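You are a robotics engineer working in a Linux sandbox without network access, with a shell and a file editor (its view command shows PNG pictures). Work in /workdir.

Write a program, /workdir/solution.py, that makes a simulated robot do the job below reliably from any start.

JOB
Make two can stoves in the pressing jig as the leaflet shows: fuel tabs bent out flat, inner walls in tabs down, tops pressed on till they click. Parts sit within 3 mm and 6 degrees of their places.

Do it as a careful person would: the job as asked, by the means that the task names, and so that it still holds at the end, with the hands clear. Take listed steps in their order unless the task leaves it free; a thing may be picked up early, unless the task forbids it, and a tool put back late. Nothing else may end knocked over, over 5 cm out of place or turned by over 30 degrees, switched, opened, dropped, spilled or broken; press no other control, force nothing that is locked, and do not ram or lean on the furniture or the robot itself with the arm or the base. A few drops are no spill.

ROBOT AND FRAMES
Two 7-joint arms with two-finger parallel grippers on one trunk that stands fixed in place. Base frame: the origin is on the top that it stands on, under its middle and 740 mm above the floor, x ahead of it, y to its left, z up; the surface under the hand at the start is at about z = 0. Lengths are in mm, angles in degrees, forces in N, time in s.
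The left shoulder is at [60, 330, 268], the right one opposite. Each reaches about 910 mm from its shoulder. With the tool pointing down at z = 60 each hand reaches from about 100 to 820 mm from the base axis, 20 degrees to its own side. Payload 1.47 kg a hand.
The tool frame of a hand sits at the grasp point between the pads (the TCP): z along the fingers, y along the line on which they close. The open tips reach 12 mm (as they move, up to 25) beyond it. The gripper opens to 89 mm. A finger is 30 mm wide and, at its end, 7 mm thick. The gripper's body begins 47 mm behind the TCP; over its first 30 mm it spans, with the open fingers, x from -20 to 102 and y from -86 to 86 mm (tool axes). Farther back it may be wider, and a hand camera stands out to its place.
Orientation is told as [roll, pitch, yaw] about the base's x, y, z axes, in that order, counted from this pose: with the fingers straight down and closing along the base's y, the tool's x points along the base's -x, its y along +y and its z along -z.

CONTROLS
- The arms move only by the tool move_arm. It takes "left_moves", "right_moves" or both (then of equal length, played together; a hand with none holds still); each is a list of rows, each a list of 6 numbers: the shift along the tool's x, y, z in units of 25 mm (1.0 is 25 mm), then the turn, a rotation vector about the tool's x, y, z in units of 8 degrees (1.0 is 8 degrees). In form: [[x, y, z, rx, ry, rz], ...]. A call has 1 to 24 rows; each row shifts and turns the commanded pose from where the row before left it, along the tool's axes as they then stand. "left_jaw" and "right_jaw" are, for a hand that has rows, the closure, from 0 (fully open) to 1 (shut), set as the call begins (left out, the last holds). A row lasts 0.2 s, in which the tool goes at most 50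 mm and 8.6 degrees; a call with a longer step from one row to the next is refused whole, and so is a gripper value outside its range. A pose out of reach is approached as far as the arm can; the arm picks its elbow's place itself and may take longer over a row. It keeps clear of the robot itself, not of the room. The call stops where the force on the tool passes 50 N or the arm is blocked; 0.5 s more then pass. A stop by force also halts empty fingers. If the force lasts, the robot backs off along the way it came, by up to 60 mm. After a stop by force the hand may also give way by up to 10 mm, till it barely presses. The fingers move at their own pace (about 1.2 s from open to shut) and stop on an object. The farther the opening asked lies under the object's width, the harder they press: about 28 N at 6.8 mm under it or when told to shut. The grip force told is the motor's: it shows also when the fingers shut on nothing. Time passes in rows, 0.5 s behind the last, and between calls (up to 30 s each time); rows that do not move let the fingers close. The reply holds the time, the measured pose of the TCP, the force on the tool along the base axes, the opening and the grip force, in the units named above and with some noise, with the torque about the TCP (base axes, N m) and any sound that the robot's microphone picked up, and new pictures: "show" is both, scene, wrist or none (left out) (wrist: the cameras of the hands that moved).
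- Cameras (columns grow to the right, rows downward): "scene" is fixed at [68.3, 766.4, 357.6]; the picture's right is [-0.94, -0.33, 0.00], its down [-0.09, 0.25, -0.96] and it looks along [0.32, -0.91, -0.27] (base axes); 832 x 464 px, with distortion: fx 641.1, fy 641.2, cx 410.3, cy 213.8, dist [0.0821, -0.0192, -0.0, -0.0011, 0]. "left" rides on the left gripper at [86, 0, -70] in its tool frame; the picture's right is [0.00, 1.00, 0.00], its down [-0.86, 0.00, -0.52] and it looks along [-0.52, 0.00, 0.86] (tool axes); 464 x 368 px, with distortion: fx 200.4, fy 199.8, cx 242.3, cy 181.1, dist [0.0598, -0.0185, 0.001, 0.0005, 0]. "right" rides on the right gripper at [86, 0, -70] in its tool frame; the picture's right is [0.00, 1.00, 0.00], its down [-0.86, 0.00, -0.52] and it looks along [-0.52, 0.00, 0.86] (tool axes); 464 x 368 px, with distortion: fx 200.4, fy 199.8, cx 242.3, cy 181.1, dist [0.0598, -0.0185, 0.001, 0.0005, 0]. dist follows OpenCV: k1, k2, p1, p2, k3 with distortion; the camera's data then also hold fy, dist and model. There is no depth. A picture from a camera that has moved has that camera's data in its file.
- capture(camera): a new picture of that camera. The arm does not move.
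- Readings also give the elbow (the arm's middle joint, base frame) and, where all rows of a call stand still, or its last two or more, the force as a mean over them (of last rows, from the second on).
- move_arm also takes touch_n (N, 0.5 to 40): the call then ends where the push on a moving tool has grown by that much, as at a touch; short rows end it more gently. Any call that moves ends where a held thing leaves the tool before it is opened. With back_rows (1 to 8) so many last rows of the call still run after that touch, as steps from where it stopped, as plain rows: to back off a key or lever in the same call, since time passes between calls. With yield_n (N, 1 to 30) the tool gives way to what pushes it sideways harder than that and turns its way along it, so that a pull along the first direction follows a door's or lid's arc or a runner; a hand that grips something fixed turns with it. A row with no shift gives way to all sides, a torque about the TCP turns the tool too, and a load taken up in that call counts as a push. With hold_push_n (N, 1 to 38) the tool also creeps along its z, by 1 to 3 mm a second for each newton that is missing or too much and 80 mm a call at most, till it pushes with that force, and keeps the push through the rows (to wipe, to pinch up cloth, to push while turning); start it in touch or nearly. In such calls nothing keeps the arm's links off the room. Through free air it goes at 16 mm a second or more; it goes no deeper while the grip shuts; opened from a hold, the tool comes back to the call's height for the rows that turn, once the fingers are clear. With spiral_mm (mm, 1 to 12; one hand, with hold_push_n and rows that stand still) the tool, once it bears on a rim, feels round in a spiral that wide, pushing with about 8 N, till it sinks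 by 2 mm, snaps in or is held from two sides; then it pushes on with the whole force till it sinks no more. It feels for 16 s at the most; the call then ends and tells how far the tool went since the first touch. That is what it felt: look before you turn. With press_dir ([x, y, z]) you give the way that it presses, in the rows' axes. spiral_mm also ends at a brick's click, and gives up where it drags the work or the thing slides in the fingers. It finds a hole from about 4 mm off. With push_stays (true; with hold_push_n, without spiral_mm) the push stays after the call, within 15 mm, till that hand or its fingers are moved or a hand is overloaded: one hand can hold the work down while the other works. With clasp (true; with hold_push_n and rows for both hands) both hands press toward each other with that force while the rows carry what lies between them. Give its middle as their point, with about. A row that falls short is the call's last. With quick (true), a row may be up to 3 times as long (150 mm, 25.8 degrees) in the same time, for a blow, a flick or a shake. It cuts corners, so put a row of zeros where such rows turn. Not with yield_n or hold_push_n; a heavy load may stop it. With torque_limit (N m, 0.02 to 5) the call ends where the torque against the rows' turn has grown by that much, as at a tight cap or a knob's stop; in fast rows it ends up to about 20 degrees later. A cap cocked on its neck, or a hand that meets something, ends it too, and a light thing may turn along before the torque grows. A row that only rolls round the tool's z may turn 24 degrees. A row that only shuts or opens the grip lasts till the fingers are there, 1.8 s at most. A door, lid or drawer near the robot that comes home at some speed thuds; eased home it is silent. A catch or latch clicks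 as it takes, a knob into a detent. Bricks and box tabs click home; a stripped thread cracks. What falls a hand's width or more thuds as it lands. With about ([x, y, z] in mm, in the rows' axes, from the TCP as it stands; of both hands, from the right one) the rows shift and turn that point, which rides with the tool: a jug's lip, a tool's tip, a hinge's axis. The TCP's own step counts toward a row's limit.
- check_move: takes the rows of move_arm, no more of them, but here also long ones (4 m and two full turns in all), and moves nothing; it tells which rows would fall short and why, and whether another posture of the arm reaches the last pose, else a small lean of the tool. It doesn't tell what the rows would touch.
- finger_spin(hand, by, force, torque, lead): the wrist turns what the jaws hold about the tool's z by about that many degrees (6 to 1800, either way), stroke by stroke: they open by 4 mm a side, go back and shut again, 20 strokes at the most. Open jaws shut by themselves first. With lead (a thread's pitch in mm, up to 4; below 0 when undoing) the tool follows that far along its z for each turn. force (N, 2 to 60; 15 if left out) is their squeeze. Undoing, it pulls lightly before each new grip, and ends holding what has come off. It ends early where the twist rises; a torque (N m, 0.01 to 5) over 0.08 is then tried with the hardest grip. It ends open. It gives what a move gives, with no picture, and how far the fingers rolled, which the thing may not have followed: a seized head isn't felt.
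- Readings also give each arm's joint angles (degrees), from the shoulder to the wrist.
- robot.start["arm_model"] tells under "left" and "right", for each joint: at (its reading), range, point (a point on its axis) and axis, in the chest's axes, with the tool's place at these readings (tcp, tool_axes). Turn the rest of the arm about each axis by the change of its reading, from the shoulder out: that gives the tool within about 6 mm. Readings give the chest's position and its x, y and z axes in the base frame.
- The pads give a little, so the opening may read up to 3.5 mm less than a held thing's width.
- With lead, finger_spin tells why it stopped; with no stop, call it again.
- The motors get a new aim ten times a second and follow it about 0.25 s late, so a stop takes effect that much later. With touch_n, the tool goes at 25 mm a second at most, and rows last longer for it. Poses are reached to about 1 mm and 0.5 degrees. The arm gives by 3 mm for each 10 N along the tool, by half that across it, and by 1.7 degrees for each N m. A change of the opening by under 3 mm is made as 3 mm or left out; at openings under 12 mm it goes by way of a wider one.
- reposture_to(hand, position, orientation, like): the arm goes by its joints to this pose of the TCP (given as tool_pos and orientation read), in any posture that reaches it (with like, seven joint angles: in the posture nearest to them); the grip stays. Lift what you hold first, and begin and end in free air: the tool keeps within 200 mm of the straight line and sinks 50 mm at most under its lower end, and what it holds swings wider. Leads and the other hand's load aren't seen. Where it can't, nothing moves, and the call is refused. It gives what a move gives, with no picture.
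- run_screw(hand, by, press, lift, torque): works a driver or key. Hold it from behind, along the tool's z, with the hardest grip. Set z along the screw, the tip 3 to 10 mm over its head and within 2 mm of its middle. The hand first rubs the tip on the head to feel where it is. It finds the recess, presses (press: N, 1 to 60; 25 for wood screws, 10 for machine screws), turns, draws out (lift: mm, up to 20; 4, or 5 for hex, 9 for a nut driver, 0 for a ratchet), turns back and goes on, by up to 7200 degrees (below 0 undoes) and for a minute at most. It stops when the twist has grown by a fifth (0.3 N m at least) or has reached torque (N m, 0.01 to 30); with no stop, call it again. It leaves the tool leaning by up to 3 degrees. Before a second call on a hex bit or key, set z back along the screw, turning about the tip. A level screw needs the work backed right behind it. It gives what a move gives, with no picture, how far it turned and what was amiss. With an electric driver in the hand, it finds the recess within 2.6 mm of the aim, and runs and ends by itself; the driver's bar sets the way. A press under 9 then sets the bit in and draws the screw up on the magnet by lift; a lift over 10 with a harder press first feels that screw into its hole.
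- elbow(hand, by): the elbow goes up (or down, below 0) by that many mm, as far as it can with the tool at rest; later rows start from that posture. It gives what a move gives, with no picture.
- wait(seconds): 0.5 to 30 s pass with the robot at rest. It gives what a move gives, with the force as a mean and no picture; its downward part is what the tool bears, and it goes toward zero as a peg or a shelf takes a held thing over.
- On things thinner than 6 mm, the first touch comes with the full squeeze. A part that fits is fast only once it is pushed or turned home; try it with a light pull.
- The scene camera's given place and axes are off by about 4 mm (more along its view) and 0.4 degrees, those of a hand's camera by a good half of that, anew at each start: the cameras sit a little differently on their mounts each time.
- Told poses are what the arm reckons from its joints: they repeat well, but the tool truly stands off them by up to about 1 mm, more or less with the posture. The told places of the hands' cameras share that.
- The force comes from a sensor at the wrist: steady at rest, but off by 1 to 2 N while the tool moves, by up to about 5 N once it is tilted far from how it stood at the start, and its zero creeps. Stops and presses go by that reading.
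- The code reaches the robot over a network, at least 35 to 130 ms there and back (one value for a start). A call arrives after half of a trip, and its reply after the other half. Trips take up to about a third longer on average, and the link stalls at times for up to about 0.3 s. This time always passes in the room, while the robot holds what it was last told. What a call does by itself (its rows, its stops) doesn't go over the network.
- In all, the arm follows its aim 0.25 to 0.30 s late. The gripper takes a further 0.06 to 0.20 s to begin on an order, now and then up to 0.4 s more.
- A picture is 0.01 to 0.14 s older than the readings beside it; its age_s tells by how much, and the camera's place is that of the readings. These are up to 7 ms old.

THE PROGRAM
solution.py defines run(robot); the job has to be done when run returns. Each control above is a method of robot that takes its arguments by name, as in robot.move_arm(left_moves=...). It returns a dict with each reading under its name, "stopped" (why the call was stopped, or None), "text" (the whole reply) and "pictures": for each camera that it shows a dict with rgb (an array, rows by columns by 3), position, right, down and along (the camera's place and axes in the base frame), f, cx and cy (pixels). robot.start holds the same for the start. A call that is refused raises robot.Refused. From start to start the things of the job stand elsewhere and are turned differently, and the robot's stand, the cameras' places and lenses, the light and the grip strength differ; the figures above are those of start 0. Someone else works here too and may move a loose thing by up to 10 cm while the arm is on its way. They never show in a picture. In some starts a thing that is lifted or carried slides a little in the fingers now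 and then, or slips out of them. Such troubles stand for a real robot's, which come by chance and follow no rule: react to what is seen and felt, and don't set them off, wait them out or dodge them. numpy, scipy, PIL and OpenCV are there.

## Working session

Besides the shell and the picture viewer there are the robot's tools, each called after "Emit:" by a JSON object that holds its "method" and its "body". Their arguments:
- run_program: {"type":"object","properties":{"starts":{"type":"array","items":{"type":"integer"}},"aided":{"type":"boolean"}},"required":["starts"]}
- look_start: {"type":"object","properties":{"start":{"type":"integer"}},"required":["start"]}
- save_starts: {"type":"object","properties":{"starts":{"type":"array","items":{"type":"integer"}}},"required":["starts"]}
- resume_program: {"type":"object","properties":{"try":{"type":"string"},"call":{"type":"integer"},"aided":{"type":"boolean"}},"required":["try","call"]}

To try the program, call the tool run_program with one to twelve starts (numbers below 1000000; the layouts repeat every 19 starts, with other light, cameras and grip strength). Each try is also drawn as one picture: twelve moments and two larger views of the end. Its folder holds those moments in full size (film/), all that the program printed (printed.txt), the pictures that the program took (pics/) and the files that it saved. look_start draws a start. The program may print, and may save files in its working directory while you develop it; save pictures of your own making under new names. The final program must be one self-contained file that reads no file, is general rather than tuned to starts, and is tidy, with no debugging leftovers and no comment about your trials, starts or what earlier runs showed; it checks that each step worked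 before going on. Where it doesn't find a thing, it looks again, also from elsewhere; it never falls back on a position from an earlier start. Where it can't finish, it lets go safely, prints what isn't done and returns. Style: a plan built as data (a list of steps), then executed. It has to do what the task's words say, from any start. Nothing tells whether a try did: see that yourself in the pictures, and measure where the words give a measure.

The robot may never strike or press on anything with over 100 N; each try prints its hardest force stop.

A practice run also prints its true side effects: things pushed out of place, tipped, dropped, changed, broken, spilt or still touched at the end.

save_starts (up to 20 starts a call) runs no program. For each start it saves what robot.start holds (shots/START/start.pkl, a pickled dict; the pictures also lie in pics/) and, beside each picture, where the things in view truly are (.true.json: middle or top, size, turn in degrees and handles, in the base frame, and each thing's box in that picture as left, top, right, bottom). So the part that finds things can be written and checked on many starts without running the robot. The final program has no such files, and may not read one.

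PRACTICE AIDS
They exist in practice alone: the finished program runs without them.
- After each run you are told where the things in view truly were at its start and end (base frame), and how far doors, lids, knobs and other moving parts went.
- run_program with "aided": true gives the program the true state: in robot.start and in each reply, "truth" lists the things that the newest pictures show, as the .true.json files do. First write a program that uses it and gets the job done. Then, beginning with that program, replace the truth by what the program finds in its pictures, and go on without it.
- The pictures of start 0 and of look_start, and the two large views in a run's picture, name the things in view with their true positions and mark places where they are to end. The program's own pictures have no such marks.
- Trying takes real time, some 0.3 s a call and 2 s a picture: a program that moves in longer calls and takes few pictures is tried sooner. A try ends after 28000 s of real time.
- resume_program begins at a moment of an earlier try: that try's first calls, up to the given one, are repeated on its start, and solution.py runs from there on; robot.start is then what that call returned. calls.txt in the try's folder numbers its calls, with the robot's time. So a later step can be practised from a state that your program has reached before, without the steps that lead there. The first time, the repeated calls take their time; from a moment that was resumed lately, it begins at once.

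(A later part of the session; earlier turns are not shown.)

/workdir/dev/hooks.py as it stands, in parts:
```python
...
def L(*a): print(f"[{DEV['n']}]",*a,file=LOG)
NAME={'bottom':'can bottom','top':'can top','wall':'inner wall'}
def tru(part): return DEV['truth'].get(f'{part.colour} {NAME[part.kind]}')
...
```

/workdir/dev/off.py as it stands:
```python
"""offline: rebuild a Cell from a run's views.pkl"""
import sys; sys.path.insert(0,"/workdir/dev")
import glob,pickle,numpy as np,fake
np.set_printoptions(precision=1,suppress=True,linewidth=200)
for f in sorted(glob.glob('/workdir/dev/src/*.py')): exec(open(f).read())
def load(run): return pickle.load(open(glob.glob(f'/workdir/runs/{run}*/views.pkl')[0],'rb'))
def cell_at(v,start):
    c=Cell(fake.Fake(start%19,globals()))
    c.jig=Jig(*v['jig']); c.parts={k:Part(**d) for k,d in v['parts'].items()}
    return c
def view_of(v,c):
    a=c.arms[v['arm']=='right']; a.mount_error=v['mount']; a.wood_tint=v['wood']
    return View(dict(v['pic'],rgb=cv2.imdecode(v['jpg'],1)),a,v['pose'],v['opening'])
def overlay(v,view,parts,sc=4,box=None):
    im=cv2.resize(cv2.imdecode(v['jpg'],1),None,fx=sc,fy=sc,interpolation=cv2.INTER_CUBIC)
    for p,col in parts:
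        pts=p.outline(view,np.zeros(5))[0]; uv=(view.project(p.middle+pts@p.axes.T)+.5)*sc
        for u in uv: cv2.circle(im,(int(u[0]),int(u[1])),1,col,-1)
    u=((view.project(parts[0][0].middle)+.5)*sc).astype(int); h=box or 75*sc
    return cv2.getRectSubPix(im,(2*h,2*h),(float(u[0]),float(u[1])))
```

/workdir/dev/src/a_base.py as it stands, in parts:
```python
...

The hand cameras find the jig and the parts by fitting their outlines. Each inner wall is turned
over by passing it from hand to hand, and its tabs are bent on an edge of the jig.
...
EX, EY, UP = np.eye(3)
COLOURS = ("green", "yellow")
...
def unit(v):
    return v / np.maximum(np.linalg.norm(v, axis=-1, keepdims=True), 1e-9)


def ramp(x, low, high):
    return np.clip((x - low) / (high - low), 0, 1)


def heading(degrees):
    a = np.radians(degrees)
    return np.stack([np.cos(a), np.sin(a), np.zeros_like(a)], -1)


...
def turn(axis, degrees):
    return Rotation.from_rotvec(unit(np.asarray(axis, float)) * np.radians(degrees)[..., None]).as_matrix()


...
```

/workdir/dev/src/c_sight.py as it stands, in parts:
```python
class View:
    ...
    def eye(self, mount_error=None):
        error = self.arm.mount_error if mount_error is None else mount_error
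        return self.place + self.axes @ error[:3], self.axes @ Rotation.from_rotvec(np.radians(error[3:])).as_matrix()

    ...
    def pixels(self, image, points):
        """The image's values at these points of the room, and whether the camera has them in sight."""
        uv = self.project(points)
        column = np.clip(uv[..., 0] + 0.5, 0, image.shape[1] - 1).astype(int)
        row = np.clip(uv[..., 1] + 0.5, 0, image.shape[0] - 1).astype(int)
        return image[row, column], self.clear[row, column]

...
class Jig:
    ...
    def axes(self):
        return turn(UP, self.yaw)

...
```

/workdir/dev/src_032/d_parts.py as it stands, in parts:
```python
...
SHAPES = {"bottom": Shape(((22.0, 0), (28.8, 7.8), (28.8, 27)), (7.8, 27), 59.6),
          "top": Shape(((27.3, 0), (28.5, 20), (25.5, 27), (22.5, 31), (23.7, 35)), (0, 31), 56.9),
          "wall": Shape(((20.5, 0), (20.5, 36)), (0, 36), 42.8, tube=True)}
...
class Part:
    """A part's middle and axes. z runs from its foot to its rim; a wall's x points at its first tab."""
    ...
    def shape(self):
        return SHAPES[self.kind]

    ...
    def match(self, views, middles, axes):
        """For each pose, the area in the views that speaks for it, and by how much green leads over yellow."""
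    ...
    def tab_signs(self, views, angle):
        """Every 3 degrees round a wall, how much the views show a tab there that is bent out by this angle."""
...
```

```bash
cd /workdir/dev && cat fake.py | head -60; grep -v -E "nudge" ../runs/033_start1/log.txt | cut -c1-200 | head -70
```

```text
import pickle, json, numpy as np
class Fake:
    """kinematic stand-in for offline planner tests"""
    class Refused(Exception): pass
    def __init__(s,n,ns):
        s.ns=ns; s.start=pickle.load(open(f'/workdir/shots/{n}/start.pkl','rb')); s.r={k:v for k,v in s.start.items() if k not in('pictures','arm_model')}
        s.ch={h:ns['Chain'](s.start['arm_model'][h],s.start['chest position'],1 if h=='left' else -1) for h in('left','right')}
        t={}
        for c in('scene','left','right'):
            for x in json.load(open(f'/workdir/shots/{n}/pics/000_{c}.true.json'))['things']: t[x['name']]=x
        s.start['truth']=list(t.values()); s.log=[]
    def put(s,h,p,R):
        q,m=s.ch[h].solve(p,R); s.r[h+'_tool_pos']=list(p); s.r[h+'_orientation']=list(s.ns['tool_angles'](R)); s.r[h+'_joint angles']=list(q[0]); s.log.append((h,np.array(p),R,q[0])); return dict(s.r)
    def reposture_to(s,hand,position,orientation,like):
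        r,p,y=orientation; return s.put(hand,position,s.ns['tool_axes'](y,p,r))
    def move_arm(s,**kw):
        Rot=s.ns['Rotation']
        for h in('left','right'):
            if h+'_moves' in kw:
                p=np.array(s.r[h+'_tool_pos']); r,pi,y=s.r[h+'_orientation']; R=s.ns['tool_axes'](y,pi,r)
                for row in kw[h+'_moves']:
                    p=p+R@np.array(row[:3])*25; R=R@Rot.from_rotvec(np.radians(row[3:])*8).as_matrix()
                s.put(h,p,R)
        return dict(s.r)
    def capture(s,camera): return {'pictures':{camera:None}}
[0] ===== find the jig and the parts 0.0
[0] SURVEY
[36] jig True 4 right shift [-1.2 -0.5] err [-0.2  0.5] yaw -0.09 [-0.  -0.3 -0.9  0.1  0.1 -0. ]
[55] jig True 4 left shift [-0.3 -0.8] err [-0.6 -0.4] yaw -0.18 [ 0.2 -0.4 -4.   0.2  0.2 -0. ]
[55] SURVEY
[93]   refit 3 found 0.77 green top at [344.1 169.   26.7] tilt 0.2 | err [-0.9 -0.  -0.3] true tilt 0
[93] recognise [344. 160.  26.] green top at [344.1 169.   26.7] tilt 0.0 | err [-0.9 -0.  -0.3] true tilt 0
[106]   refit 3 found 0.85 yellow top at [ 335.4 -404.4   26.2] tilt 0.1 | err [ 0.4  0.6 -0.8] true tilt 0
[106] recognise [ 336. -396.   26.] yellow top at [ 335.4 -404.4   26.2] tilt 0.0 | err [ 0.4  0.6 -0.8] true tilt 0
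[118]   refit 3 found 0.96 green bottom at [ 441.3 -250.7   22.3] tilt 0.4 | err [ 0.3  0.3 -0.7] true tilt 0
[118] recognise [ 440. -248.   26.] green bottom at [ 441.3 -250.7   22.3] tilt 0.0 | err [ 0.3  0.3 -0.7] true tilt 0
[130]   refit 3 found 0.70 yellow bottom at [438.9 -83.8  22.1] tilt 0.5 | err [-0.1  0.2 -0.9] true tilt 0
[130] recognise [436. -84.  26.] yellow bottom at [438.8 -83.8  22.1] tilt 0.0 | err [-0.2  0.2 -0.9] true tilt 0
[142]   refit 3 found 0.63 yellow wall at [ 265.2 -294.6   26.1] tilt 0.4 | err [ 0.2  0.4 -0.9] true tilt 0 az err 25 tabs [25.0, 25.0, 25.0]
[142] recognise [ 280. -292.   26.] yellow wall at [ 265.2 -294.5   26.1] tilt 0.0 | err [ 0.2  0.5 -0.9] true tilt 0 az err -2 tabs [25.0, 25.0, 25.0]
[154]   refit 3 found 0.59 green wall at [264.6  85.5  25.9] tilt 0.6 | err [-0.4  0.5 -1.1] true tilt 0 az err 25 tabs [25.0, 25.0, 25.0]
[154] recognise [280.  88.  26.] green wall at [264.5  85.4  26. ] tilt 0.0 | err [-0.5  0.4 -1. ] true tilt 0 az err 1 tabs [25.0, 25.0, 25.0]
[154] ===== seat the green bottom in its well 234.4
[167]   refit 3 found 0.94 green bottom at [ 441.2 -250.7   22. ] tilt 0.6 | err [ 0.2  0.3 -1. ] true tilt 0
[167] measure True green bottom at [ 441.2 -250.7   22. ] tilt 0.0 | err [ 0.2  0.3 -1. ] true tilt 0
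[171]   refit 1 found 0.97 green bottom at [ 441.3 -250.6   22.1] tilt 0.0 | err [ 0.3  0.4 -0.9] true tilt 0
[174] hold right green bottom 59.2 rpy [ -0.  -0. -15.] [ 0.1 -0.  21.3] [  13.7    5.8   -1.9  145.8    0.9   28.4 -154. ]
[177] INJECTED DROP green bottom [334.8 -41.  113.4]
[179] TROUBLE the green bottom slipped out of the fingers
[179] ===== seat the green bottom in its well 281.3
[179] SURVEY
[217]   refit 3 found 0.66 yellow bottom at [335.7 -39.2  41.9] tilt 0.3 | err [-103.3   44.8   18.9] true tilt 0
[217] recognise [336. -40.  26.] yellow bottom at [335.7 -39.2  41.9] tilt 0.0 | err [-103.3   44.8   18.9] true tilt 0
[217] SURVEY
[256]   refit 3 found 0.72 yellow bottom at [439.2 -83.8  22.4] tilt 0.4 | err [ 0.2  0.2 -0.6] true tilt 0
[256] recognise [436. -84.  26.] yellow bottom at [439.2 -83.7  22.4] tilt 0.0 | err [ 0.2  0.3 -0.6] true tilt 0
[268]   refit 3 found 0.58 yellow bottom at [335.5 -39.2  41.9] tilt 0.3 | err [-103.5   44.8   18.9] true tilt 0
[268] recognise [332. -36.  26.] yellow bottom at [335.4 -39.1  42. ] tilt 0.0 | err [-103.6   44.9   19. ] true tilt 0
[268] SURVEY
[308]   refit 3 found 0.82 green top at [344.2 169.1  26.6] tilt 0.1 | err [-0.8  0.1 -0.4] true tilt 0
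[308] recognise [344. 160.  26.] green top at [344.2 169.1  26.6] tilt 0.0 | err [-0.8  0.1 -0.4] true tilt 0
[321]   refit 3 found 0.84 yellow top at [ 335.1 -404.5   26.1] tilt 0.8 | err [ 0.1  0.5 -0.9] true tilt 0
[321] recognise [ 332. -392.   26.] yellow top at [ 335.2 -404.6   26.1] tilt 0.0 | err [ 0.2  0.4 -0.9] true tilt 0
[334]   refit 3 found 0.73 yellow bottom at [439.1 -83.5  22.4] tilt 0.2 | err [ 0.1  0.5 -0.6] true tilt 0
[334] recognise [440. -84.  26.] yellow bottom at [439.1 -83.5  22.4] tilt 0.0 | err [ 0.1  0.5 -0.6] true tilt 0
[346]   refit 3 found 0.62 yellow bottom at [335.8 -39.2  42. ] tilt 0.4 | err [-103.2   44.8   19. ] true tilt 0
[346] recognise [336. -40.  26.] yellow bottom at [335.8 -39.2  42. ] tilt 0.0 | err [-103.2   44.8   19. ] true tilt 0
[358]   refit 3 found 0.60 yellow wall at [ 265.3 -294.5   26.2] tilt 0.6 | err [ 0.3  0.5 -0.8] true tilt 0 az err 25 tabs [25.0, 25.0, 25.0]
[358] recognise [ 272. -280.   26.] yellow wall at [ 265.4 -294.5   26.1] tilt 0.0 | err [ 0.4  0.5 -0.9] true tilt 0 az err 1 tabs [25.0, 25.0, 25.0]
[370]   refit 3 found 0.66 green wall at [265.   85.3  26. ] tilt 0.4 | err [-0.   0.3 -1. ] true tilt 0 az err 25 tabs [25.0, 25.0, 25.0]
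[370] recognise [272.  68.  26.] green wall at [265.   85.3  26.1] tilt 0.0 | err [-0.   0.3 -0.9] true tilt 0 az err 1 tabs [25.0, 25.0, 25.0]
[382] jig True 3 right shift [0.5 0.9] err [-0.1  0.5] yaw 0.03 
[382]   refit 3 found 0.84 green bottom at [335.5 -39.3  41.8] tilt 0.5 | err [-0.5 -0.3 -1.2] true tilt 0
[382] measure True green bottom at [335.5 -39.3  41.8] tilt 0.5 | err [-0.5 -0.3 -1.2] true tilt 0
[382] ===== seat the yellow bottom in its well 569.6
[394] jig True 3 right shift [0.  0.1] err [-0.1  0.5] yaw 0.00 
[394]   refit 3 found 0.66 yellow bottom at [335.5 -39.   42. ] tilt 0.5 | err [-103.5   45.    19. ] true tilt 0
[394] measure True yellow bottom at [335.6 -39.   42. ] tilt 0.0 | err [-103.4   45.    19. ] true tilt 0
[394] TROUBLE no hand gets at the yellow bottom
[395] ===== seat the yellow bottom in its well 585.7
[406] jig True 3 right shift [-0. -0.] err [-0.1  0.5] yaw 0.00 
[406]   refit 3 found 0.67 yellow bottom at [335.7 -39.1  42.1] tilt 0.4 | err [-103.3   44.9   19.1] true tilt 0
[406] measure True yellow bottom at [335.7 -39.1  42.1] tilt 0.0 | err [-103.3   44.9   19.1] true tilt 0
[406] TROUBLE no hand gets at the yellow bottom
[407] ===== seat the yellow bottom in its well 602.1
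[418] jig True 3 right shift [-0. -0.] err [-0.1  0.5] yaw -0.06 
[418]   refit 3 found 0.63 yellow bottom at [335.6 -39.2  41.9] tilt 0.5 | err [-103.4   44.8   18.9] true tilt 0
[418] measure True yellow bottom at [335.6 -39.2  41.9] tilt 0.0 | err [-103.4   44.8   18.9] true tilt 0
[418] TROUBLE no hand gets at the yellow bottom
[419] ===== seat the yellow bottom in its well 616.9
[430] jig True 3 right shift [0. 0.] err [-0.1  0.5] yaw 0.01 
[430]   refit 3 found 0.63 yellow bottom at [335.6 -39.3  41.8] tilt 0.6 | err [-103.4   44.7   18.8] true tilt 0
[430] measure True yellow bottom at [335.6 -39.2  41.9] tilt 0.0 | err [-103.4   44.8   18.9] true tilt 0
[430] TROUBLE no hand gets at the yellow bottom
[431] ===== seat the yellow bottom in its well 631.7
```

```bash
cd /workdir/dev && cat > /tmp/a.py <<'E'
exec(open('/workdir/dev/off.py').read())
V=load('033_start1')
vs=[v for v in V if 205<v['n']<=217]
print([v['n'] for v in vs])
c=cell_at(vs[-1],1)
views=[view_of(v,c) for v in vs[-3:]]
p=Part('bottom','green',np.array([335.6,-39.2,42.]),np.eye(3))
rows=[]
for v,view in zip(vs[-3:],views):
    im=overlay(v,view,[(p,(255,0,0))],sc=3,box=200)
    cl=view.classes
    cc=np.clip(cl[...,0:1]*[0,255,0]+cl[...,1:2]*[255,255,0]+cl[...,2:3]*[0,0,255]+cl[...,3:4]*[255,0,0],0,255).astype(np.uint8)
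    v2=dict(v,jpg=cv2.imencode('.png',cc)[1])
    rows.append(np.vstack([im,overlay(v2,view,[(p,(255,255,255))],sc=3,box=200)]))
    print(p.match([view],p.middle[None],p.axes[None]))
cv2.imwrite('/tmp/a.png',np.hstack(rows)[...,::-1])
E
python3 /tmp/a.py
```

```text
[209, 213, 217]
(array([1403.6]), array([-109.2]))
(array([1512.9]), array([127.7]))
(array([1482.]), array([-156.1]))
```

View /tmp/a.png

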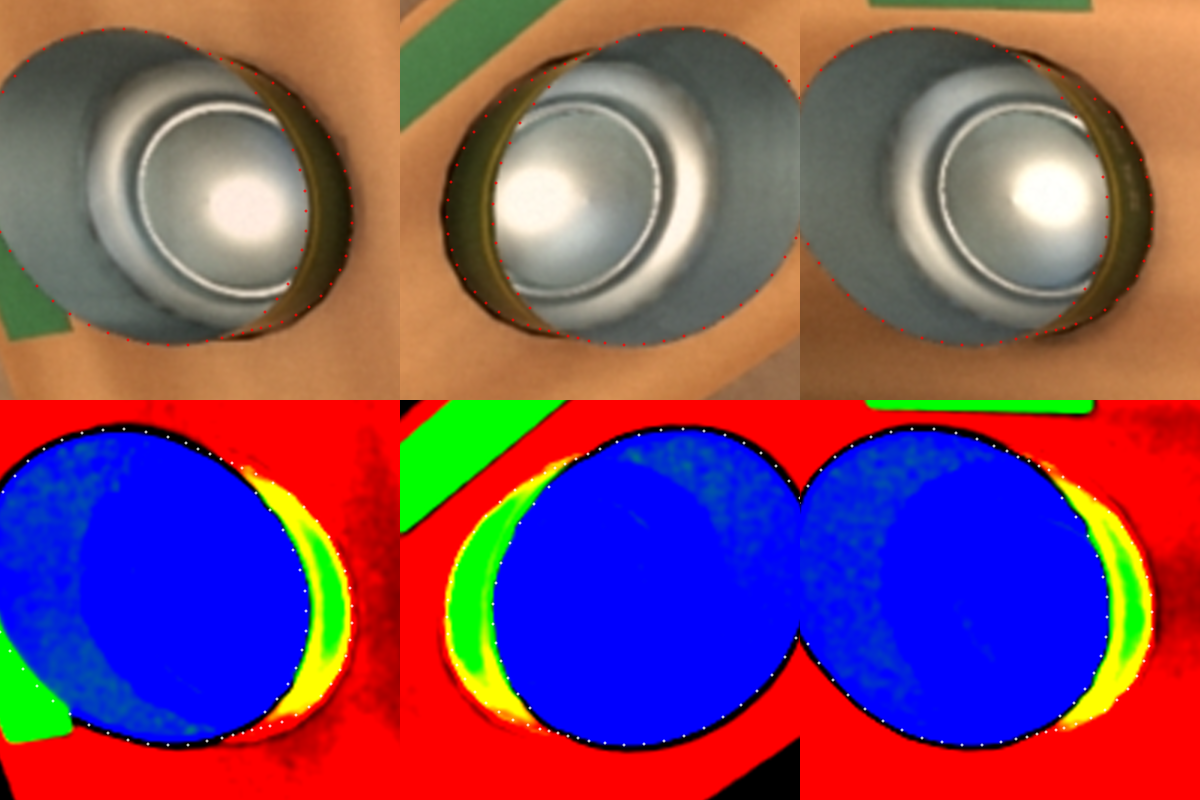

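```bash
cd /workdir/dev && cat > /tmp/a.py <<'E'
exec(open('/workdir/dev/off.py').read())
import os
NAME={'bottom':'can bottom','top':'can top','wall':'inner wall'}
D=[]
for d in sorted(glob.glob('/workdir/runs/03[23]_start*')):
    st=int(d.split('start')[1]); V=pickle.load(open(d+'/views.pkl','rb'))
    c=None
    for k,v in enumerate(V):
        if v['jig'] is None or v['held']: continue
        if c is None: c=cell_at(v,st)
        view=None
        for col in COLOURS:
            for kind in SHAPES:
                nm=f'{col} {NAME[kind]}'; t=v['truth'].get(nm)
                if not t or nm not in v['fresh']: continue
                if min(t['tilt'],180-t['tilt'])>3: continue
                m=np.array(t['centre'],float)
                dist=np.linalg.norm(m-v['pic']['position'])
                if dist>185: continue
                onjig=m[2]>35
                if onjig and kind=='wall': continue
                if onjig and kind=='bottom' and v['truth'][f'{col} can top']['centre'][2]>40: continue
                view=view or view_of(v,c)
                p=Part(kind,col,m-[0,0,.7],np.eye(3) if t['tilt']<90 else turn(EX,180.))
                places,normals,worths=p.shape.patches
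                places,normals=p.middle+places@p.axes.T,normals@p.axes.T
                cl,seen=view.pixels(view.classes,places); ti,_=view.pixels(view.tint-view.arm.wood_tint,places)
                area=seen*np.maximum(np.sum(normals*unit(view.place-places),-1),0)*(worths[:,0]>0)*(cl[:,0]+cl[:,1])
                if area.sum()<60: continue
                D.append((st,col=='green',list(SHAPES).index(kind),onjig,*(area@ti/area.sum()),area.sum(),area@(cl[:,0]-cl[:,1])/area.sum()))
    del V
D=np.array(D,float); np.save('/tmp/tints.npy',D); print(len(D))
E
time python3 /tmp/a.py; cat > /tmp/b.py <<'E'
import numpy as np, cv2
np.set_printoptions(precision=2,suppress=True)
D=np.load('/tmp/tints.npy')
im=np.full((800,1500,3),255,np.uint8)
for k in range(3):
  for j in (0,1):
    for g in (1,0):
        s=D[(D[:,1]==g)&(D[:,2]==k)&(D[:,3]==j)]
        if not len(s): continue
        print(['bottom','top','wall'][k],'jig' if j else 'free','green' if g else 'yellow',len(s),'a',np.percentile(s[:,4],[0,2,50,98,100]),'b',np.percentile(s[:,5],[0,50,100]),'g',np.percentile(s[:,7],[0,2,50,98,100]))
        for r in s: cv2.circle(im,(int(k*500+300+r[4]*400),int(750-r[5]*600)),2,{(1,0):(0,160,0),(1,1):(200,120,0),(0,0):(0,180,220),(0,1):(0,0,255)}[g,j],-1)
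  cv2.line(im,(k*500+300,750),(int(k*500+300-.24*400),30),(0,0,0),1)
cv2.imwrite('/tmp/a.png',im)
E
python3 /tmp/b.py
```

```text
3674
bottom free green 212 a [-0.54 -0.4  -0.23 -0.13 -0.12] b [0.08 0.22 0.47] g [0.46 0.8  0.97 1.   1.  ]
bottom free yellow 228 a [0.01 0.06 0.11 0.16 0.19] b [0.33 0.59 1.01] g [-1.   -0.99 -0.94 -0.83 -0.69]
bottom jig green 483 a [-0.57 -0.38 -0.05  0.06  0.1 ] b [0.29 0.43 0.7 ] g [-0.98 -0.93 -0.26  0.94  1.  ]
bottom jig yellow 438 a [0.13 0.14 0.25 0.32 0.33] b [0.43 0.85 1.37] g [-1.   -1.   -0.98 -0.89 -0.6 ]
top free green 297 a [-0.95 -0.85 -0.65 -0.24 -0.2 ] b [0.09 0.39 0.49] g [0.81 0.86 0.99 1.   1.  ]
top free yellow 370 a [0.07 0.12 0.17 0.2  0.23] b [0.29 1.33 1.54] g [-1.   -1.   -0.97 -0.85 -0.55]
top jig green 168 a [-0.66 -0.63 -0.53 -0.27 -0.18] b [0.41 0.49 0.6 ] g [-0.06  0.12  0.64  0.97  0.98]
top jig yellow 116 a [0.17 0.18 0.22 0.25 0.26] b [1.24 1.46 1.62] g [-1.   -1.   -0.99 -0.97 -0.97]
wall free green 730 a [-0.66 -0.55 -0.34 -0.16 -0.1 ] b [0.09 0.23 0.41] g [0.5  0.87 0.97 0.99 1.  ]
wall free yellow 632 a [0.06 0.1  0.15 0.19 0.24] b [0.32 0.83 1.2 ] g [-1.   -1.   -0.98 -0.89 -0.57]
real	0m35.905s
user	0m32.774s
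sys	0m2.654s
```

View /tmp/a.png

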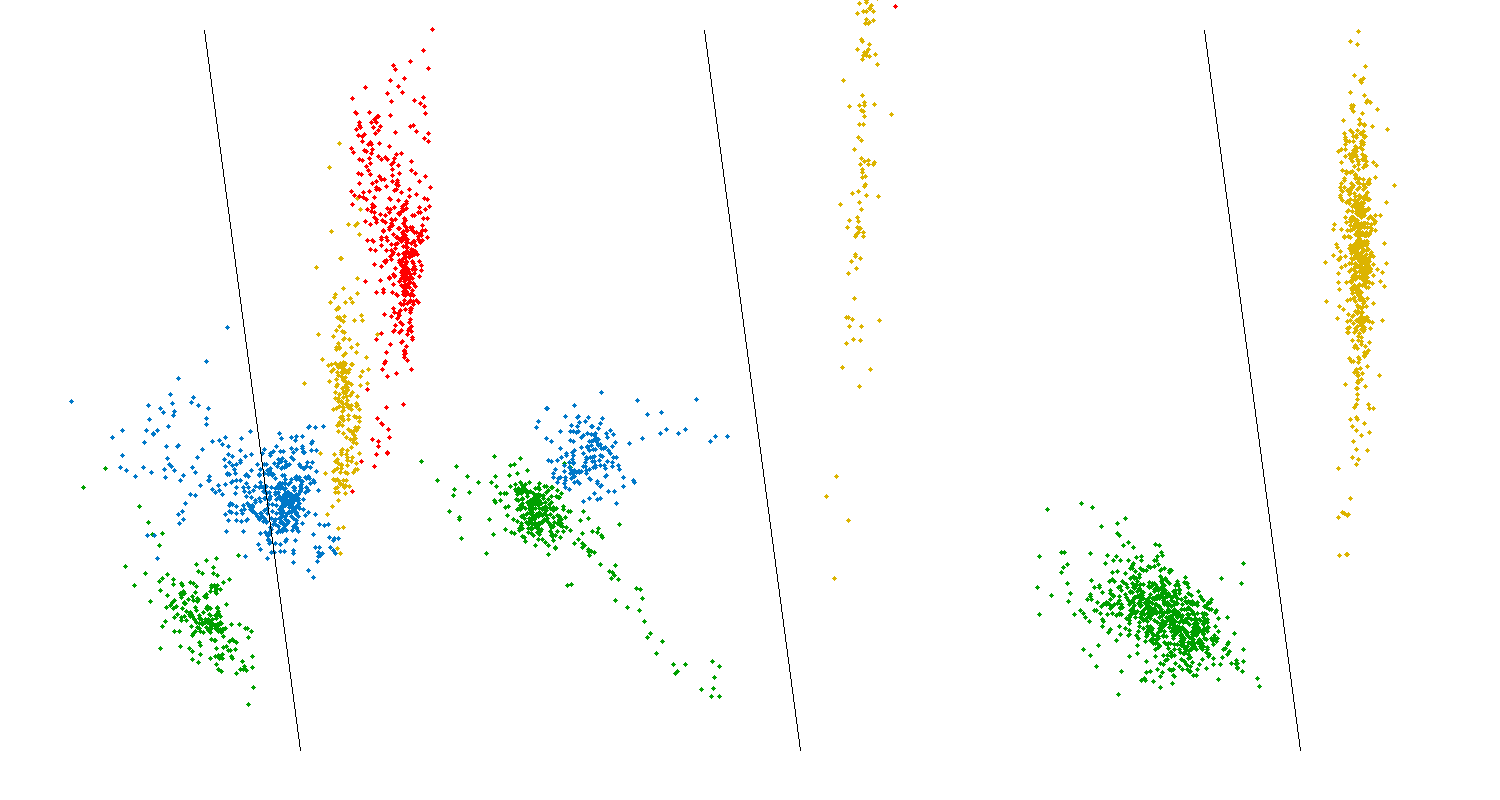

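```bash
cd /workdir/dev && for s in 4 6; do echo "#### $s"; grep -v -E "nudge|REFUSED" ../runs/033_start$s/log.txt | awk '/INJECTED/{f=1} f' | cut -c1-190 | head -42; done
```

```text
#### 4
[297] INJECTED DROP green wall [209.3 252.7 117.9]
[298] HEARD thud
[299] TROUBLE the green wall slipped out of the fingers
[299] LOOKAGAIN
[311]   refit 3 found 0.87 green top at [310.8 378.8  26.4] tilt 0.4 | err [-0.2 -0.2 -0.6] true tilt 0
[311] measure True green top at [310.8 378.8  26.5] tilt 0.0 | err [-0.2 -0.2 -0.5] true tilt 0
[324]   refit 3 found 0.87 yellow top at [ 335.3 -254.2   26.1] tilt 0.4 | err [ 0.3  0.8 -0.9] true tilt 0
[324] measure True yellow top at [ 335.3 -254.2   26.1] tilt 0.0 | err [ 0.3  0.8 -0.9] true tilt 0
[324] SURVEY
[362]   refit 3 found 0.25 green wall at [122.5 121.4  25.2] tilt 70.3 | err [-2.5  3.4  4.2] true tilt 90
[362]   refit 3 found 0.79 green wall at [126.  118.6  21.2] tilt 90.2 | err [1.  0.6 0.2] true tilt 90
[362] recognise [124. 124.  26.] green wall at [126.  118.6  21.2] tilt 90.2 | err [1.  0.6 0.2] true tilt 90
[374]   refit 3 found 0.74 yellow wall at [ 194.5 -168.4   26.3] tilt 0.1 | err [ 0.5  0.6 -0.7] true tilt 0 az err -2 tabs [25.0, 25.0, 25.0]
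[374] measure True yellow wall at [ 194.5 -168.4   26.3] tilt 0.0 | err [ 0.5  0.6 -0.7] true tilt 0 az err -2 tabs [25.0, 25.0, 25.0]
[374] ===== turn the green wall tabs down 522.9
[386]   refit 3 found 0.76 green wall at [125.7 118.5  21.2] tilt 90.5 | err [0.7 0.5 0.2] true tilt 90
[386] measure True green wall at [125.7 118.5  21.2] tilt 90.5 | err [0.7 0.5 0.2] true tilt 90
[391]   refit 1 found 0.91 green wall at [125.7 118.   21.3] tilt 90.4 | err [0.7 0.  0.3] true tilt 90
[394] hold left green wall 42.8 rpy [  0.   -0.5 -34.7] [ 9.   0.  16.3] [  72.   -23.6   -0.7  177.5   -1.6   25.7 -141.9]
[403] hold right green wall 42.8 rpy [ -65.     0.1 -180. ] [ 0.5 -0.  19.5] [ 22.7  -6.2   5.8 143.1  92.6  53.4 -41.2]
[410] pic with green wall at [ 395.  -164.9   51.9] tilt 180.0 | err [-1.   0.1  0.9] true tilt 1 az err -58 tabs [1.0, 3.1, 25.0]
[410]   refit 1 found 0.98 green wall at [ 394.9 -164.    51.5] tilt 178.5 | err [-1.1  1.   0.5] true tilt 1 az err -58 tabs [1.0, 3.1, 25.0]
[410]   refit 1 found 0.80 green wall at [ 395.  -164.2   51.4] tilt 180.0 | err [-1.   0.8  0.4] true tilt 1 az err -58 tabs [1.0, 3.1, 25.0]
[410]   refit 1 found 0.81 green wall at [ 395.  -164.2   51.4] tilt 180.0 | err [-1.   0.8  0.4] true tilt 1 az err -58 tabs [1.0, 3.1, 25.0]
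[413] held over [ 395.3 -164.8   33.7] last seen [396.0, -165.0, 33.0]
[434]   refit 3 found 0.84 green wall at [ 396.2 -164.4   26.7] tilt 179.1 | err [ 0.2  0.6 -0.3] true tilt 0 az err -57 tabs [1.0, 2.6, 25.0]
[434] measure True green wall at [ 396.1 -164.4   26.6] tilt 180.0 | err [ 0.1  0.6 -0.4] true tilt 0 az err 54 tabs [1.0, 2.6, 25.0]
[434] ===== bend tab 1 of the green wall flat 622.7
[438]   refit 1 found 0.93 green wall at [ 396.2 -164.6   26.7] tilt 179.9 | err [ 0.2  0.4 -0.3] true tilt 0 az err 54 tabs [1.0, 2.6, 25.0]
[441] hold right green wall 43.2 rpy [  -0.     0.  -156.3] [ 0.1 -0.  19.6] [ 24.6   3.    1.6 148.7   0.   28.3   2.3]
[446] pic with green wall at [414.3  45.3  89.9] tilt 152.1 | err [-0.7  0.3 -1.1] true tilt 30 az err 53 tabs [1.0, 2.6, 6.2]
[446]   refit 1 found 1.00 green wall at [415.9  45.6  90.9] tilt 150.7 | err [ 0.9  0.6 -0.1] true tilt 30 az err 53 tabs [1.0, 2.6, 6.2]
[446]   refit 1 found 0.87 green wall at [415.6  45.3  90.8] tilt 152.1 | err [ 0.6  0.3 -0.2] true tilt 30 az err 53 tabs [1.0, 2.6, 6.2]
[446]   refit 1 found 0.91 green wall at [415.6  45.4  90.9] tilt 152.1 | err [ 0.6  0.4 -0.1] true tilt 30 az err 53 tabs [1.0, 2.6, 6.2]
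[446] jig True 1 right shift [0.8 0.2] err [0.9 0.5] yaw 0.07 
[452] rim 0.3
[464] over 2.0
[472] rim -0.5
[488] press_tab over -0.3 rim -0.5 depth -99.5
[493] pic with green wall at [415.2  45.5  90. ] tilt 151.9 | err [-0.8  0.5  0. ] true tilt 29 az err 54 tabs [1.0, 2.6, 4.0]
[493]   refit 1 found 1.00 green wall at [416.   46.2  90. ] tilt 150.9 | err [-0.   1.2 -0. ] true tilt 29 az err 54 tabs [1.0, 2.6, 4.0]
[493]   refit 1 found 0.89 green wall at [415.6  46.   89.8] tilt 151.9 | err [-0.4  1.  -0.2] true tilt 29 az err 54 tabs [1.0, 2.6, 4.0]
#### 6
[332] INJECTED DROP green wall [345.   55.6  77.7]
[334] TROUBLE the green wall slipped out of the fingers
[335] ===== turn the green wall tabs down 490.6
[335] SURVEY
[372]   refit 3 found 0.18 green top at [283.4  30.5  27.9] tilt 70.6 | err [  21.4 -181.5    0.9] true tilt 0
[372]   refit 3 found 0.65 green wall at [298.8  30.2  30.5] tilt 90.1 | err [-0.2  0.2  0.5] true tilt 90
[372] recognise [300.  28.  26.] green wall at [298.8  30.2  30.5] tilt 90.1 | err [-0.2  0.2  0.5] true tilt 90
[376]   refit 1 found 0.93 green wall at [298.6  29.3  30.5] tilt 89.9 | err [-0.4 -0.7  0.5] true tilt 90
[379] hold right green wall 42.8 rpy [ 0.  -0.1 26.8] [ 9.2 -0.  16.2] [  54.7   12.8    1.1  135.    -0.7   32.2 -150.3]
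[386] hold left green wall 42.3 rpy [  61.7  -26.9 -166.3] [ 0.2 -0.  20.9] [ 21.7  -6.4   6.7 143.2  92.3  53.5 -11.2]
[394] pic with green wall at [344.5  56.2  51.6] tilt 179.9 | err [-0.5 -0.8  0.6] true tilt 1 az err 34 tabs [-0.8, 25.0, -0.1]
[394]   refit 1 found 1.00 green wall at [346.4  57.   52.4] tilt 179.6 | err [ 1.4 -0.   1.4] true tilt 1 az err 34 tabs [-0.8, 25.0, -0.1]
[394]   refit 1 found 1.00 green wall at [346.5  56.9  52.4] tilt 179.9 | err [ 1.5 -0.1  1.4] true tilt 1 az err 34 tabs [-0.8, 25.0, -0.1]
[394]   refit 1 found 1.00 green wall at [346.5  57.   52.4] tilt 179.9 | err [ 1.5 -0.   1.4] true tilt 1 az err 34 tabs [-0.8, 25.0, -0.1]
[395] held over [345.   55.5  33.7] last seen [344.0, 55.0, 34.0]
[416]   refit 3 found 0.81 green wall at [344.7  55.7  27.7] tilt 179.2 | err [ 0.7 -0.3  0.7] true tilt 0 az err 34 tabs [-0.8, 25.0, -0.5]
[416] measure True green wall at [344.7  55.7  27.7] tilt 180.0 | err [ 0.7 -0.3  0.7] true tilt 0 az err 25 tabs [-0.8, 25.0, -0.5]
[416] ===== bend tab 1 of the green wall flat 611.5
[420]   refit 1 found 0.94 green wall at [345.4  56.2  27.8] tilt 179.9 | err [1.4 0.2 0.8] true tilt 0 az err 25 tabs [-0.8, 25.0, -0.5]
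[425] hold left green wall 42.3 rpy [  -0.     0.  -150.4] [ 0.8  0.  19. ] [ 37.5   6.1   6.3 144.5  -1.3  29.5  74.6]
[430] pic with green wall at [ 363.8 -154.3   90. ] tilt 152.0 | err [-0.2 -0.3  0. ] true tilt 28 az err 27 tabs [-0.8, 25.0, -0.9]
[430]   refit 1 found 0.83 green wall at [ 364.2 -154.9   90.3] tilt 152.4 | err [ 0.2 -0.9  0.3] true tilt 28 az err 27 tabs [-0.8, 25.0, -0.9]
[430]   refit 1 found 0.84 green wall at [ 364.2 -154.8   90.2] tilt 152.0 | err [ 0.2 -0.8  0.2] true tilt 28 az err 27 tabs [-0.8, 25.0, -0.9]
[430]   refit 1 found 0.86 green wall at [ 364.2 -154.8   90.2] tilt 152.0 | err [ 0.2 -0.8  0.2] true tilt 28 az err 27 tabs [-0.8, 25.0, -0.9]
[430] jig True 1 left shift [ 1.4 -1.1] err [ 1.1 -0.2] yaw 0.10 
[435] rim 1.7
[449] over 1.3
[454] rim 0.2
[471] press_tab over -0.6 rim 0.2 depth -98.8
[476] pic with green wall at [ 365.4 -155.3   90. ] tilt 151.8 | err [ 0.4 -0.3  0. ] true tilt 29 az err 28 tabs [-0.8, 24.9, -2.0]
[476]   refit 1 found 0.88 green wall at [ 366.  -155.7   90.5] tilt 151.9 | err [ 1.  -0.7  0.5] true tilt 29 az err 28 tabs [-0.8, 24.9, -2.0]
[476]   refit 1 found 0.86 green wall at [ 365.9 -155.6   90.3] tilt 151.8 | err [ 0.9 -0.6  0.3] true tilt 29 az err 28 tabs [-0.8, 24.9, -2.0]
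[476]   refit 1 found 0.88 green wall at [ 365.9 -155.6   90.3] tilt 151.8 | err [ 0.9 -0.6  0.3] true tilt 29 az err 28 tabs [-0.8, 24.9, -2.0]
[476] jig True 1 left shift [-2.7 -0.2] err [ 1.4 -0.4] yaw 0.03 
[481] rim 1.4
[496] over 1.4
[503] rim 0.4
[520] press_tab over -0.4 rim 0.4 depth -98.6
[525] pic with green wall at [ 362.9 -155.3   89.9] tilt 152.3 | err [-0.1 -0.3 -0.1] true tilt 28 az err 28 tabs [-0.8, 24.8, -2.3]
[525]   refit 1 found 0.83 green wall at [ 363.2 -155.5   90.1] tilt 152.3 | err [ 0.2 -0.5  0.1] true tilt 28 az err 28 tabs [-0.8, 24.8, -2.3]
[525]   refit 1 found 0.82 green wall at [ 363.1 -155.4   90. ] tilt 152.3 | err [ 0.1 -0.4 -0. ] true tilt 28 az err 28 tabs [-0.8, 24.8, -2.3]
[525]   refit 1 found 0.83 green wall at [ 363.1 -155.4   90. ] tilt 152.3 | err [ 0.1 -0.4  0. ] true tilt 28 az err 28 tabs [-0.8, 24.8, -2.3]
```

```bash
cd /workdir/dev && cat > /tmp/a.py <<'E'
exec(open('/workdir/dev/off.py').read())
rows=[]
for run,st,lo,hi,m in (('033_start4',4,350,362,(126,118.6,21.2)),('033_start4',4,374,386,(126,118.6,21.2)),('033_start6',6,360,372,(298.8,30.2,30.5))):
    V=load(run)
    vs=[v for v in V if lo<v['n']<=hi][-3:]
    nxt=[v for v in V if v['n']>hi][0]
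    c=cell_at(nxt,st); p=c.parts['green','wall']
    views=[view_of(v,c) for v in vs]
    print(vs[0]['truth']['green inner wall'],p.axes)
    rows.append(np.hstack([overlay(v,view,[(p,(255,0,0))],sc=4,box=200) for v,view in zip(vs,views)]))
    for flip in (0,180):
        wall=replace(p,axes=p.axes@turn(EX,flip))
        for ang in (25,90):
            s=wall.tab_signs(views,ang); w=sum(np.roll(s,-40*k) for k in range(3)); print(flip,ang,'%.2f'%w.max(),w[:40].argmax()*3)
cv2.imwrite('/tmp/a.png',np.vstack(rows)[...,::-1])
E
python3 /tmp/a.py
```

```text
{'name': 'green inner wall', 'centre': [125.0, 118.0, 21.0], 'size': [43.0, 43.0, 36.0], 'yaw': 55.0, 'tilt': 90, 'foot_top_z': [-9.0, 51.0], 'n': 354, 'held': False} [[ 0.5 -0.3 -0.8]
 [ 0.7 -0.4  0.6]
 [-0.5 -0.9 -0. ]]
0 25 0.59 0
0 90 0.23 117
180 25 0.37 63
180 90 0.34 0
{'name': 'green inner wall', 'centre': [125.0, 118.0, 21.0], 'size': [43.0, 43.0, 36.0], 'yaw': 55.0, 'tilt': 90, 'foot_top_z': [-9.0, 51.0], 'n': 378, 'held': False} [[ 0.5 -0.3 -0.8]
 [ 0.7 -0.4  0.6]
 [-0.5 -0.9 -0. ]]
0 25 0.58 0
0 90 0.46 117
180 25 0.20 15
180 90 0.95 6
{'name': 'green inner wall', 'centre': [299.0, 30.0, 30.0], 'size': [43.0, 43.0, 36.0], 'yaw': -63.0, 'tilt': 90, 'foot_top_z': [2.0, 59.0], 'n': 364, 'held': False} [[ 0.1 -0.4 -0.9]
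 [-0.1  0.9 -0.5]
 [ 1.   0.1 -0. ]]
0 25 0.36 111
0 90 0.61 114
180 25 0.27 12
180 90 0.36 42
```

View /tmp/a.png

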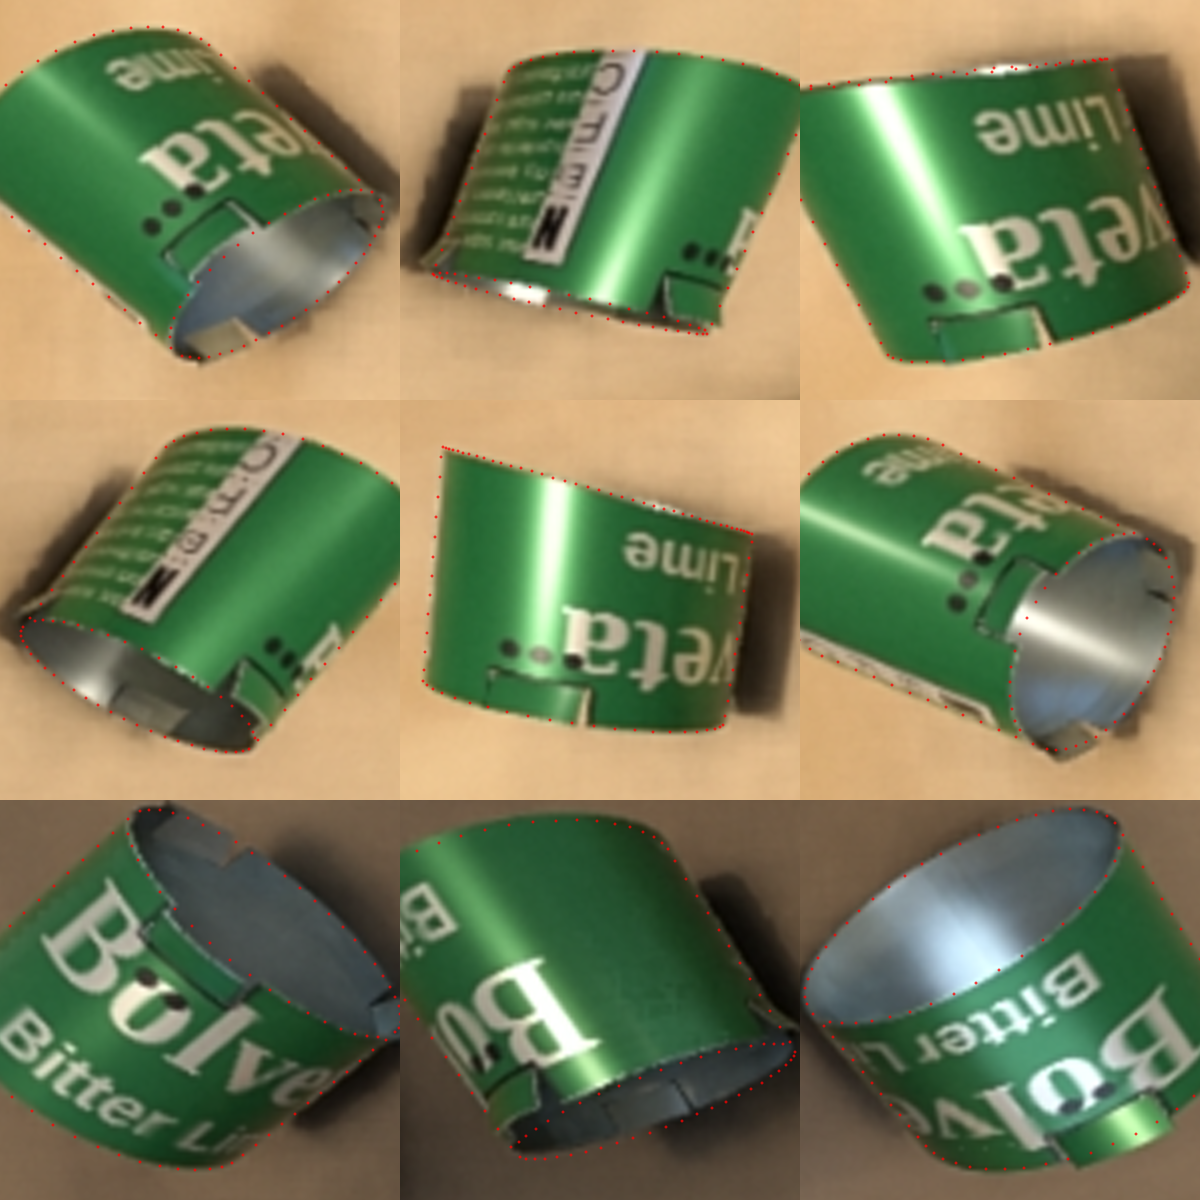

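```bash
cd /workdir/dev && cat > walls.py <<'E'
"""collect wall view triplets from runs"""
exec(open('/workdir/dev/off.py').read())
import re
def triplets(d):
    st=int(d.split('start')[1]); V=pickle.load(open(d+'/views.pkl','rb')); out=[]
    for l in open(d+'/log.txt'):
        m=re.match(r'\[(\d+)\] (recognise \[.*?\]|measure True) (\w+) wall at .*true tilt (\d+)',l)
        if not m: continue
        n=int(m[1]); vs=[v for v in V if n-14<v['n']<=n][-3:]; nxt=[v for v in V if v['n']>n]
        if not nxt or (m[3],'wall') not in nxt[0]['parts'] or nxt[0]['held']: continue
        p=nxt[0]['parts'][m[3],'wall']
        if p['middle'][2]>40 and abs(p['axes'][2,2])>.9: continue
        out.append(dict(st=st,n=n,kind=m[2][:7],col=m[3],tilt=int(m[4]),vs=vs,part=p,nxt=nxt[0]))
    return out
if __name__=='__main__':
    T=[]
    for d in sorted(glob.glob('/workdir/runs/03[23]_start*')):
        t=triplets(d)
        for x in t: x['run']=d.split('/')[-1]; x['nxt']={k:x['nxt'][k] for k in('jig','parts')}
        T+=t
    pickle.dump(T,open('/tmp/walls.pkl','wb')); print(len(T),[(x['run'],x['n'],x['col']) for x in T if 20<x['tilt']<160])
E
python3 walls.py; ls -la /tmp/walls.pkl
cat > /tmp/a.py <<'E'
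exec(open('/workdir/dev/off.py').read())
T=pickle.load(open('/tmp/walls.pkl','rb'))
def unroll(p,views):
    normals=heading(np.arange(0,360,3))[:,None]@p.axes.T
    places=p.middle+20.5*normals+np.arange(-16,17.)[:,None]*p.axis
    tot=wt=0
    for view in views:
        rgb,seen=view.pixels(view.rgb,places)
        w=seen*ramp(np.sum(normals*unit(view.place-places),-1),0.15,0.6)
        g=np.log(rgb); g-=np.median(g,1,keepdims=True)
        tot,wt=tot+w[...,None]*g,wt+w
    return tot,wt
rows=[]
for run in ('033_start4','033_start6','032_start13'):
  for col in COLOURS:
    S=[x for x in T if x['run']==run and x['col']==col][:6]; row=[]
    for x in S:
        c=cell_at(x['nxt'],x['st']); p=Part(**x['part']); views=[view_of(v,c) for v in x['vs']]
        t,w=unroll(p,views); im=np.clip(128+100*t/np.maximum(w,.3)[...,None],0,255).astype(np.uint8).transpose(1,0,2)[::-1]
        im=cv2.resize(im,None,fx=4,fy=4); cv2.putText(im,f"{x['n']} {x['tilt']}",(2,12),0,.45,(255,0,0)); row.append(np.pad(im,((2,2),(2,2),(0,0))))
    row+=[row[0]*0]*(6-len(row)); rows+=[np.hstack(row[:3]),np.hstack(row[3:])]
cv2.imwrite('/tmp/a.png',np.vstack(rows[:8])[...,::-1])
E
python3 /tmp/a.py
```

```text
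336 [('032_start10', 109, 'green'), ('032_start10', 334, 'green'), ('033_start10', 104, 'green'), ('033_start10', 335, 'green'), ('033_start4', 362, 'green'), ('033_start4', 386, 'green'), ('033_start5', 92, 'yellow'), ('033_start5', 496, 'green'), ('033_start6', 372, 'green'), ('033_start8', 91, 'yellow'), ('033_start8', 210, 'yellow'), ('033_start8', 757, 'yellow'), ('033_start8', 995, 'yellow'), ('033_start8', 1007, 'yellow'), ('033_start8', 1019, 'yellow'), ('033_start8', 1031, 'yellow')]
-rw-r--r-- 1 agent agent 226353282 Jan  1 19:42 /tmp/walls.pkl
```

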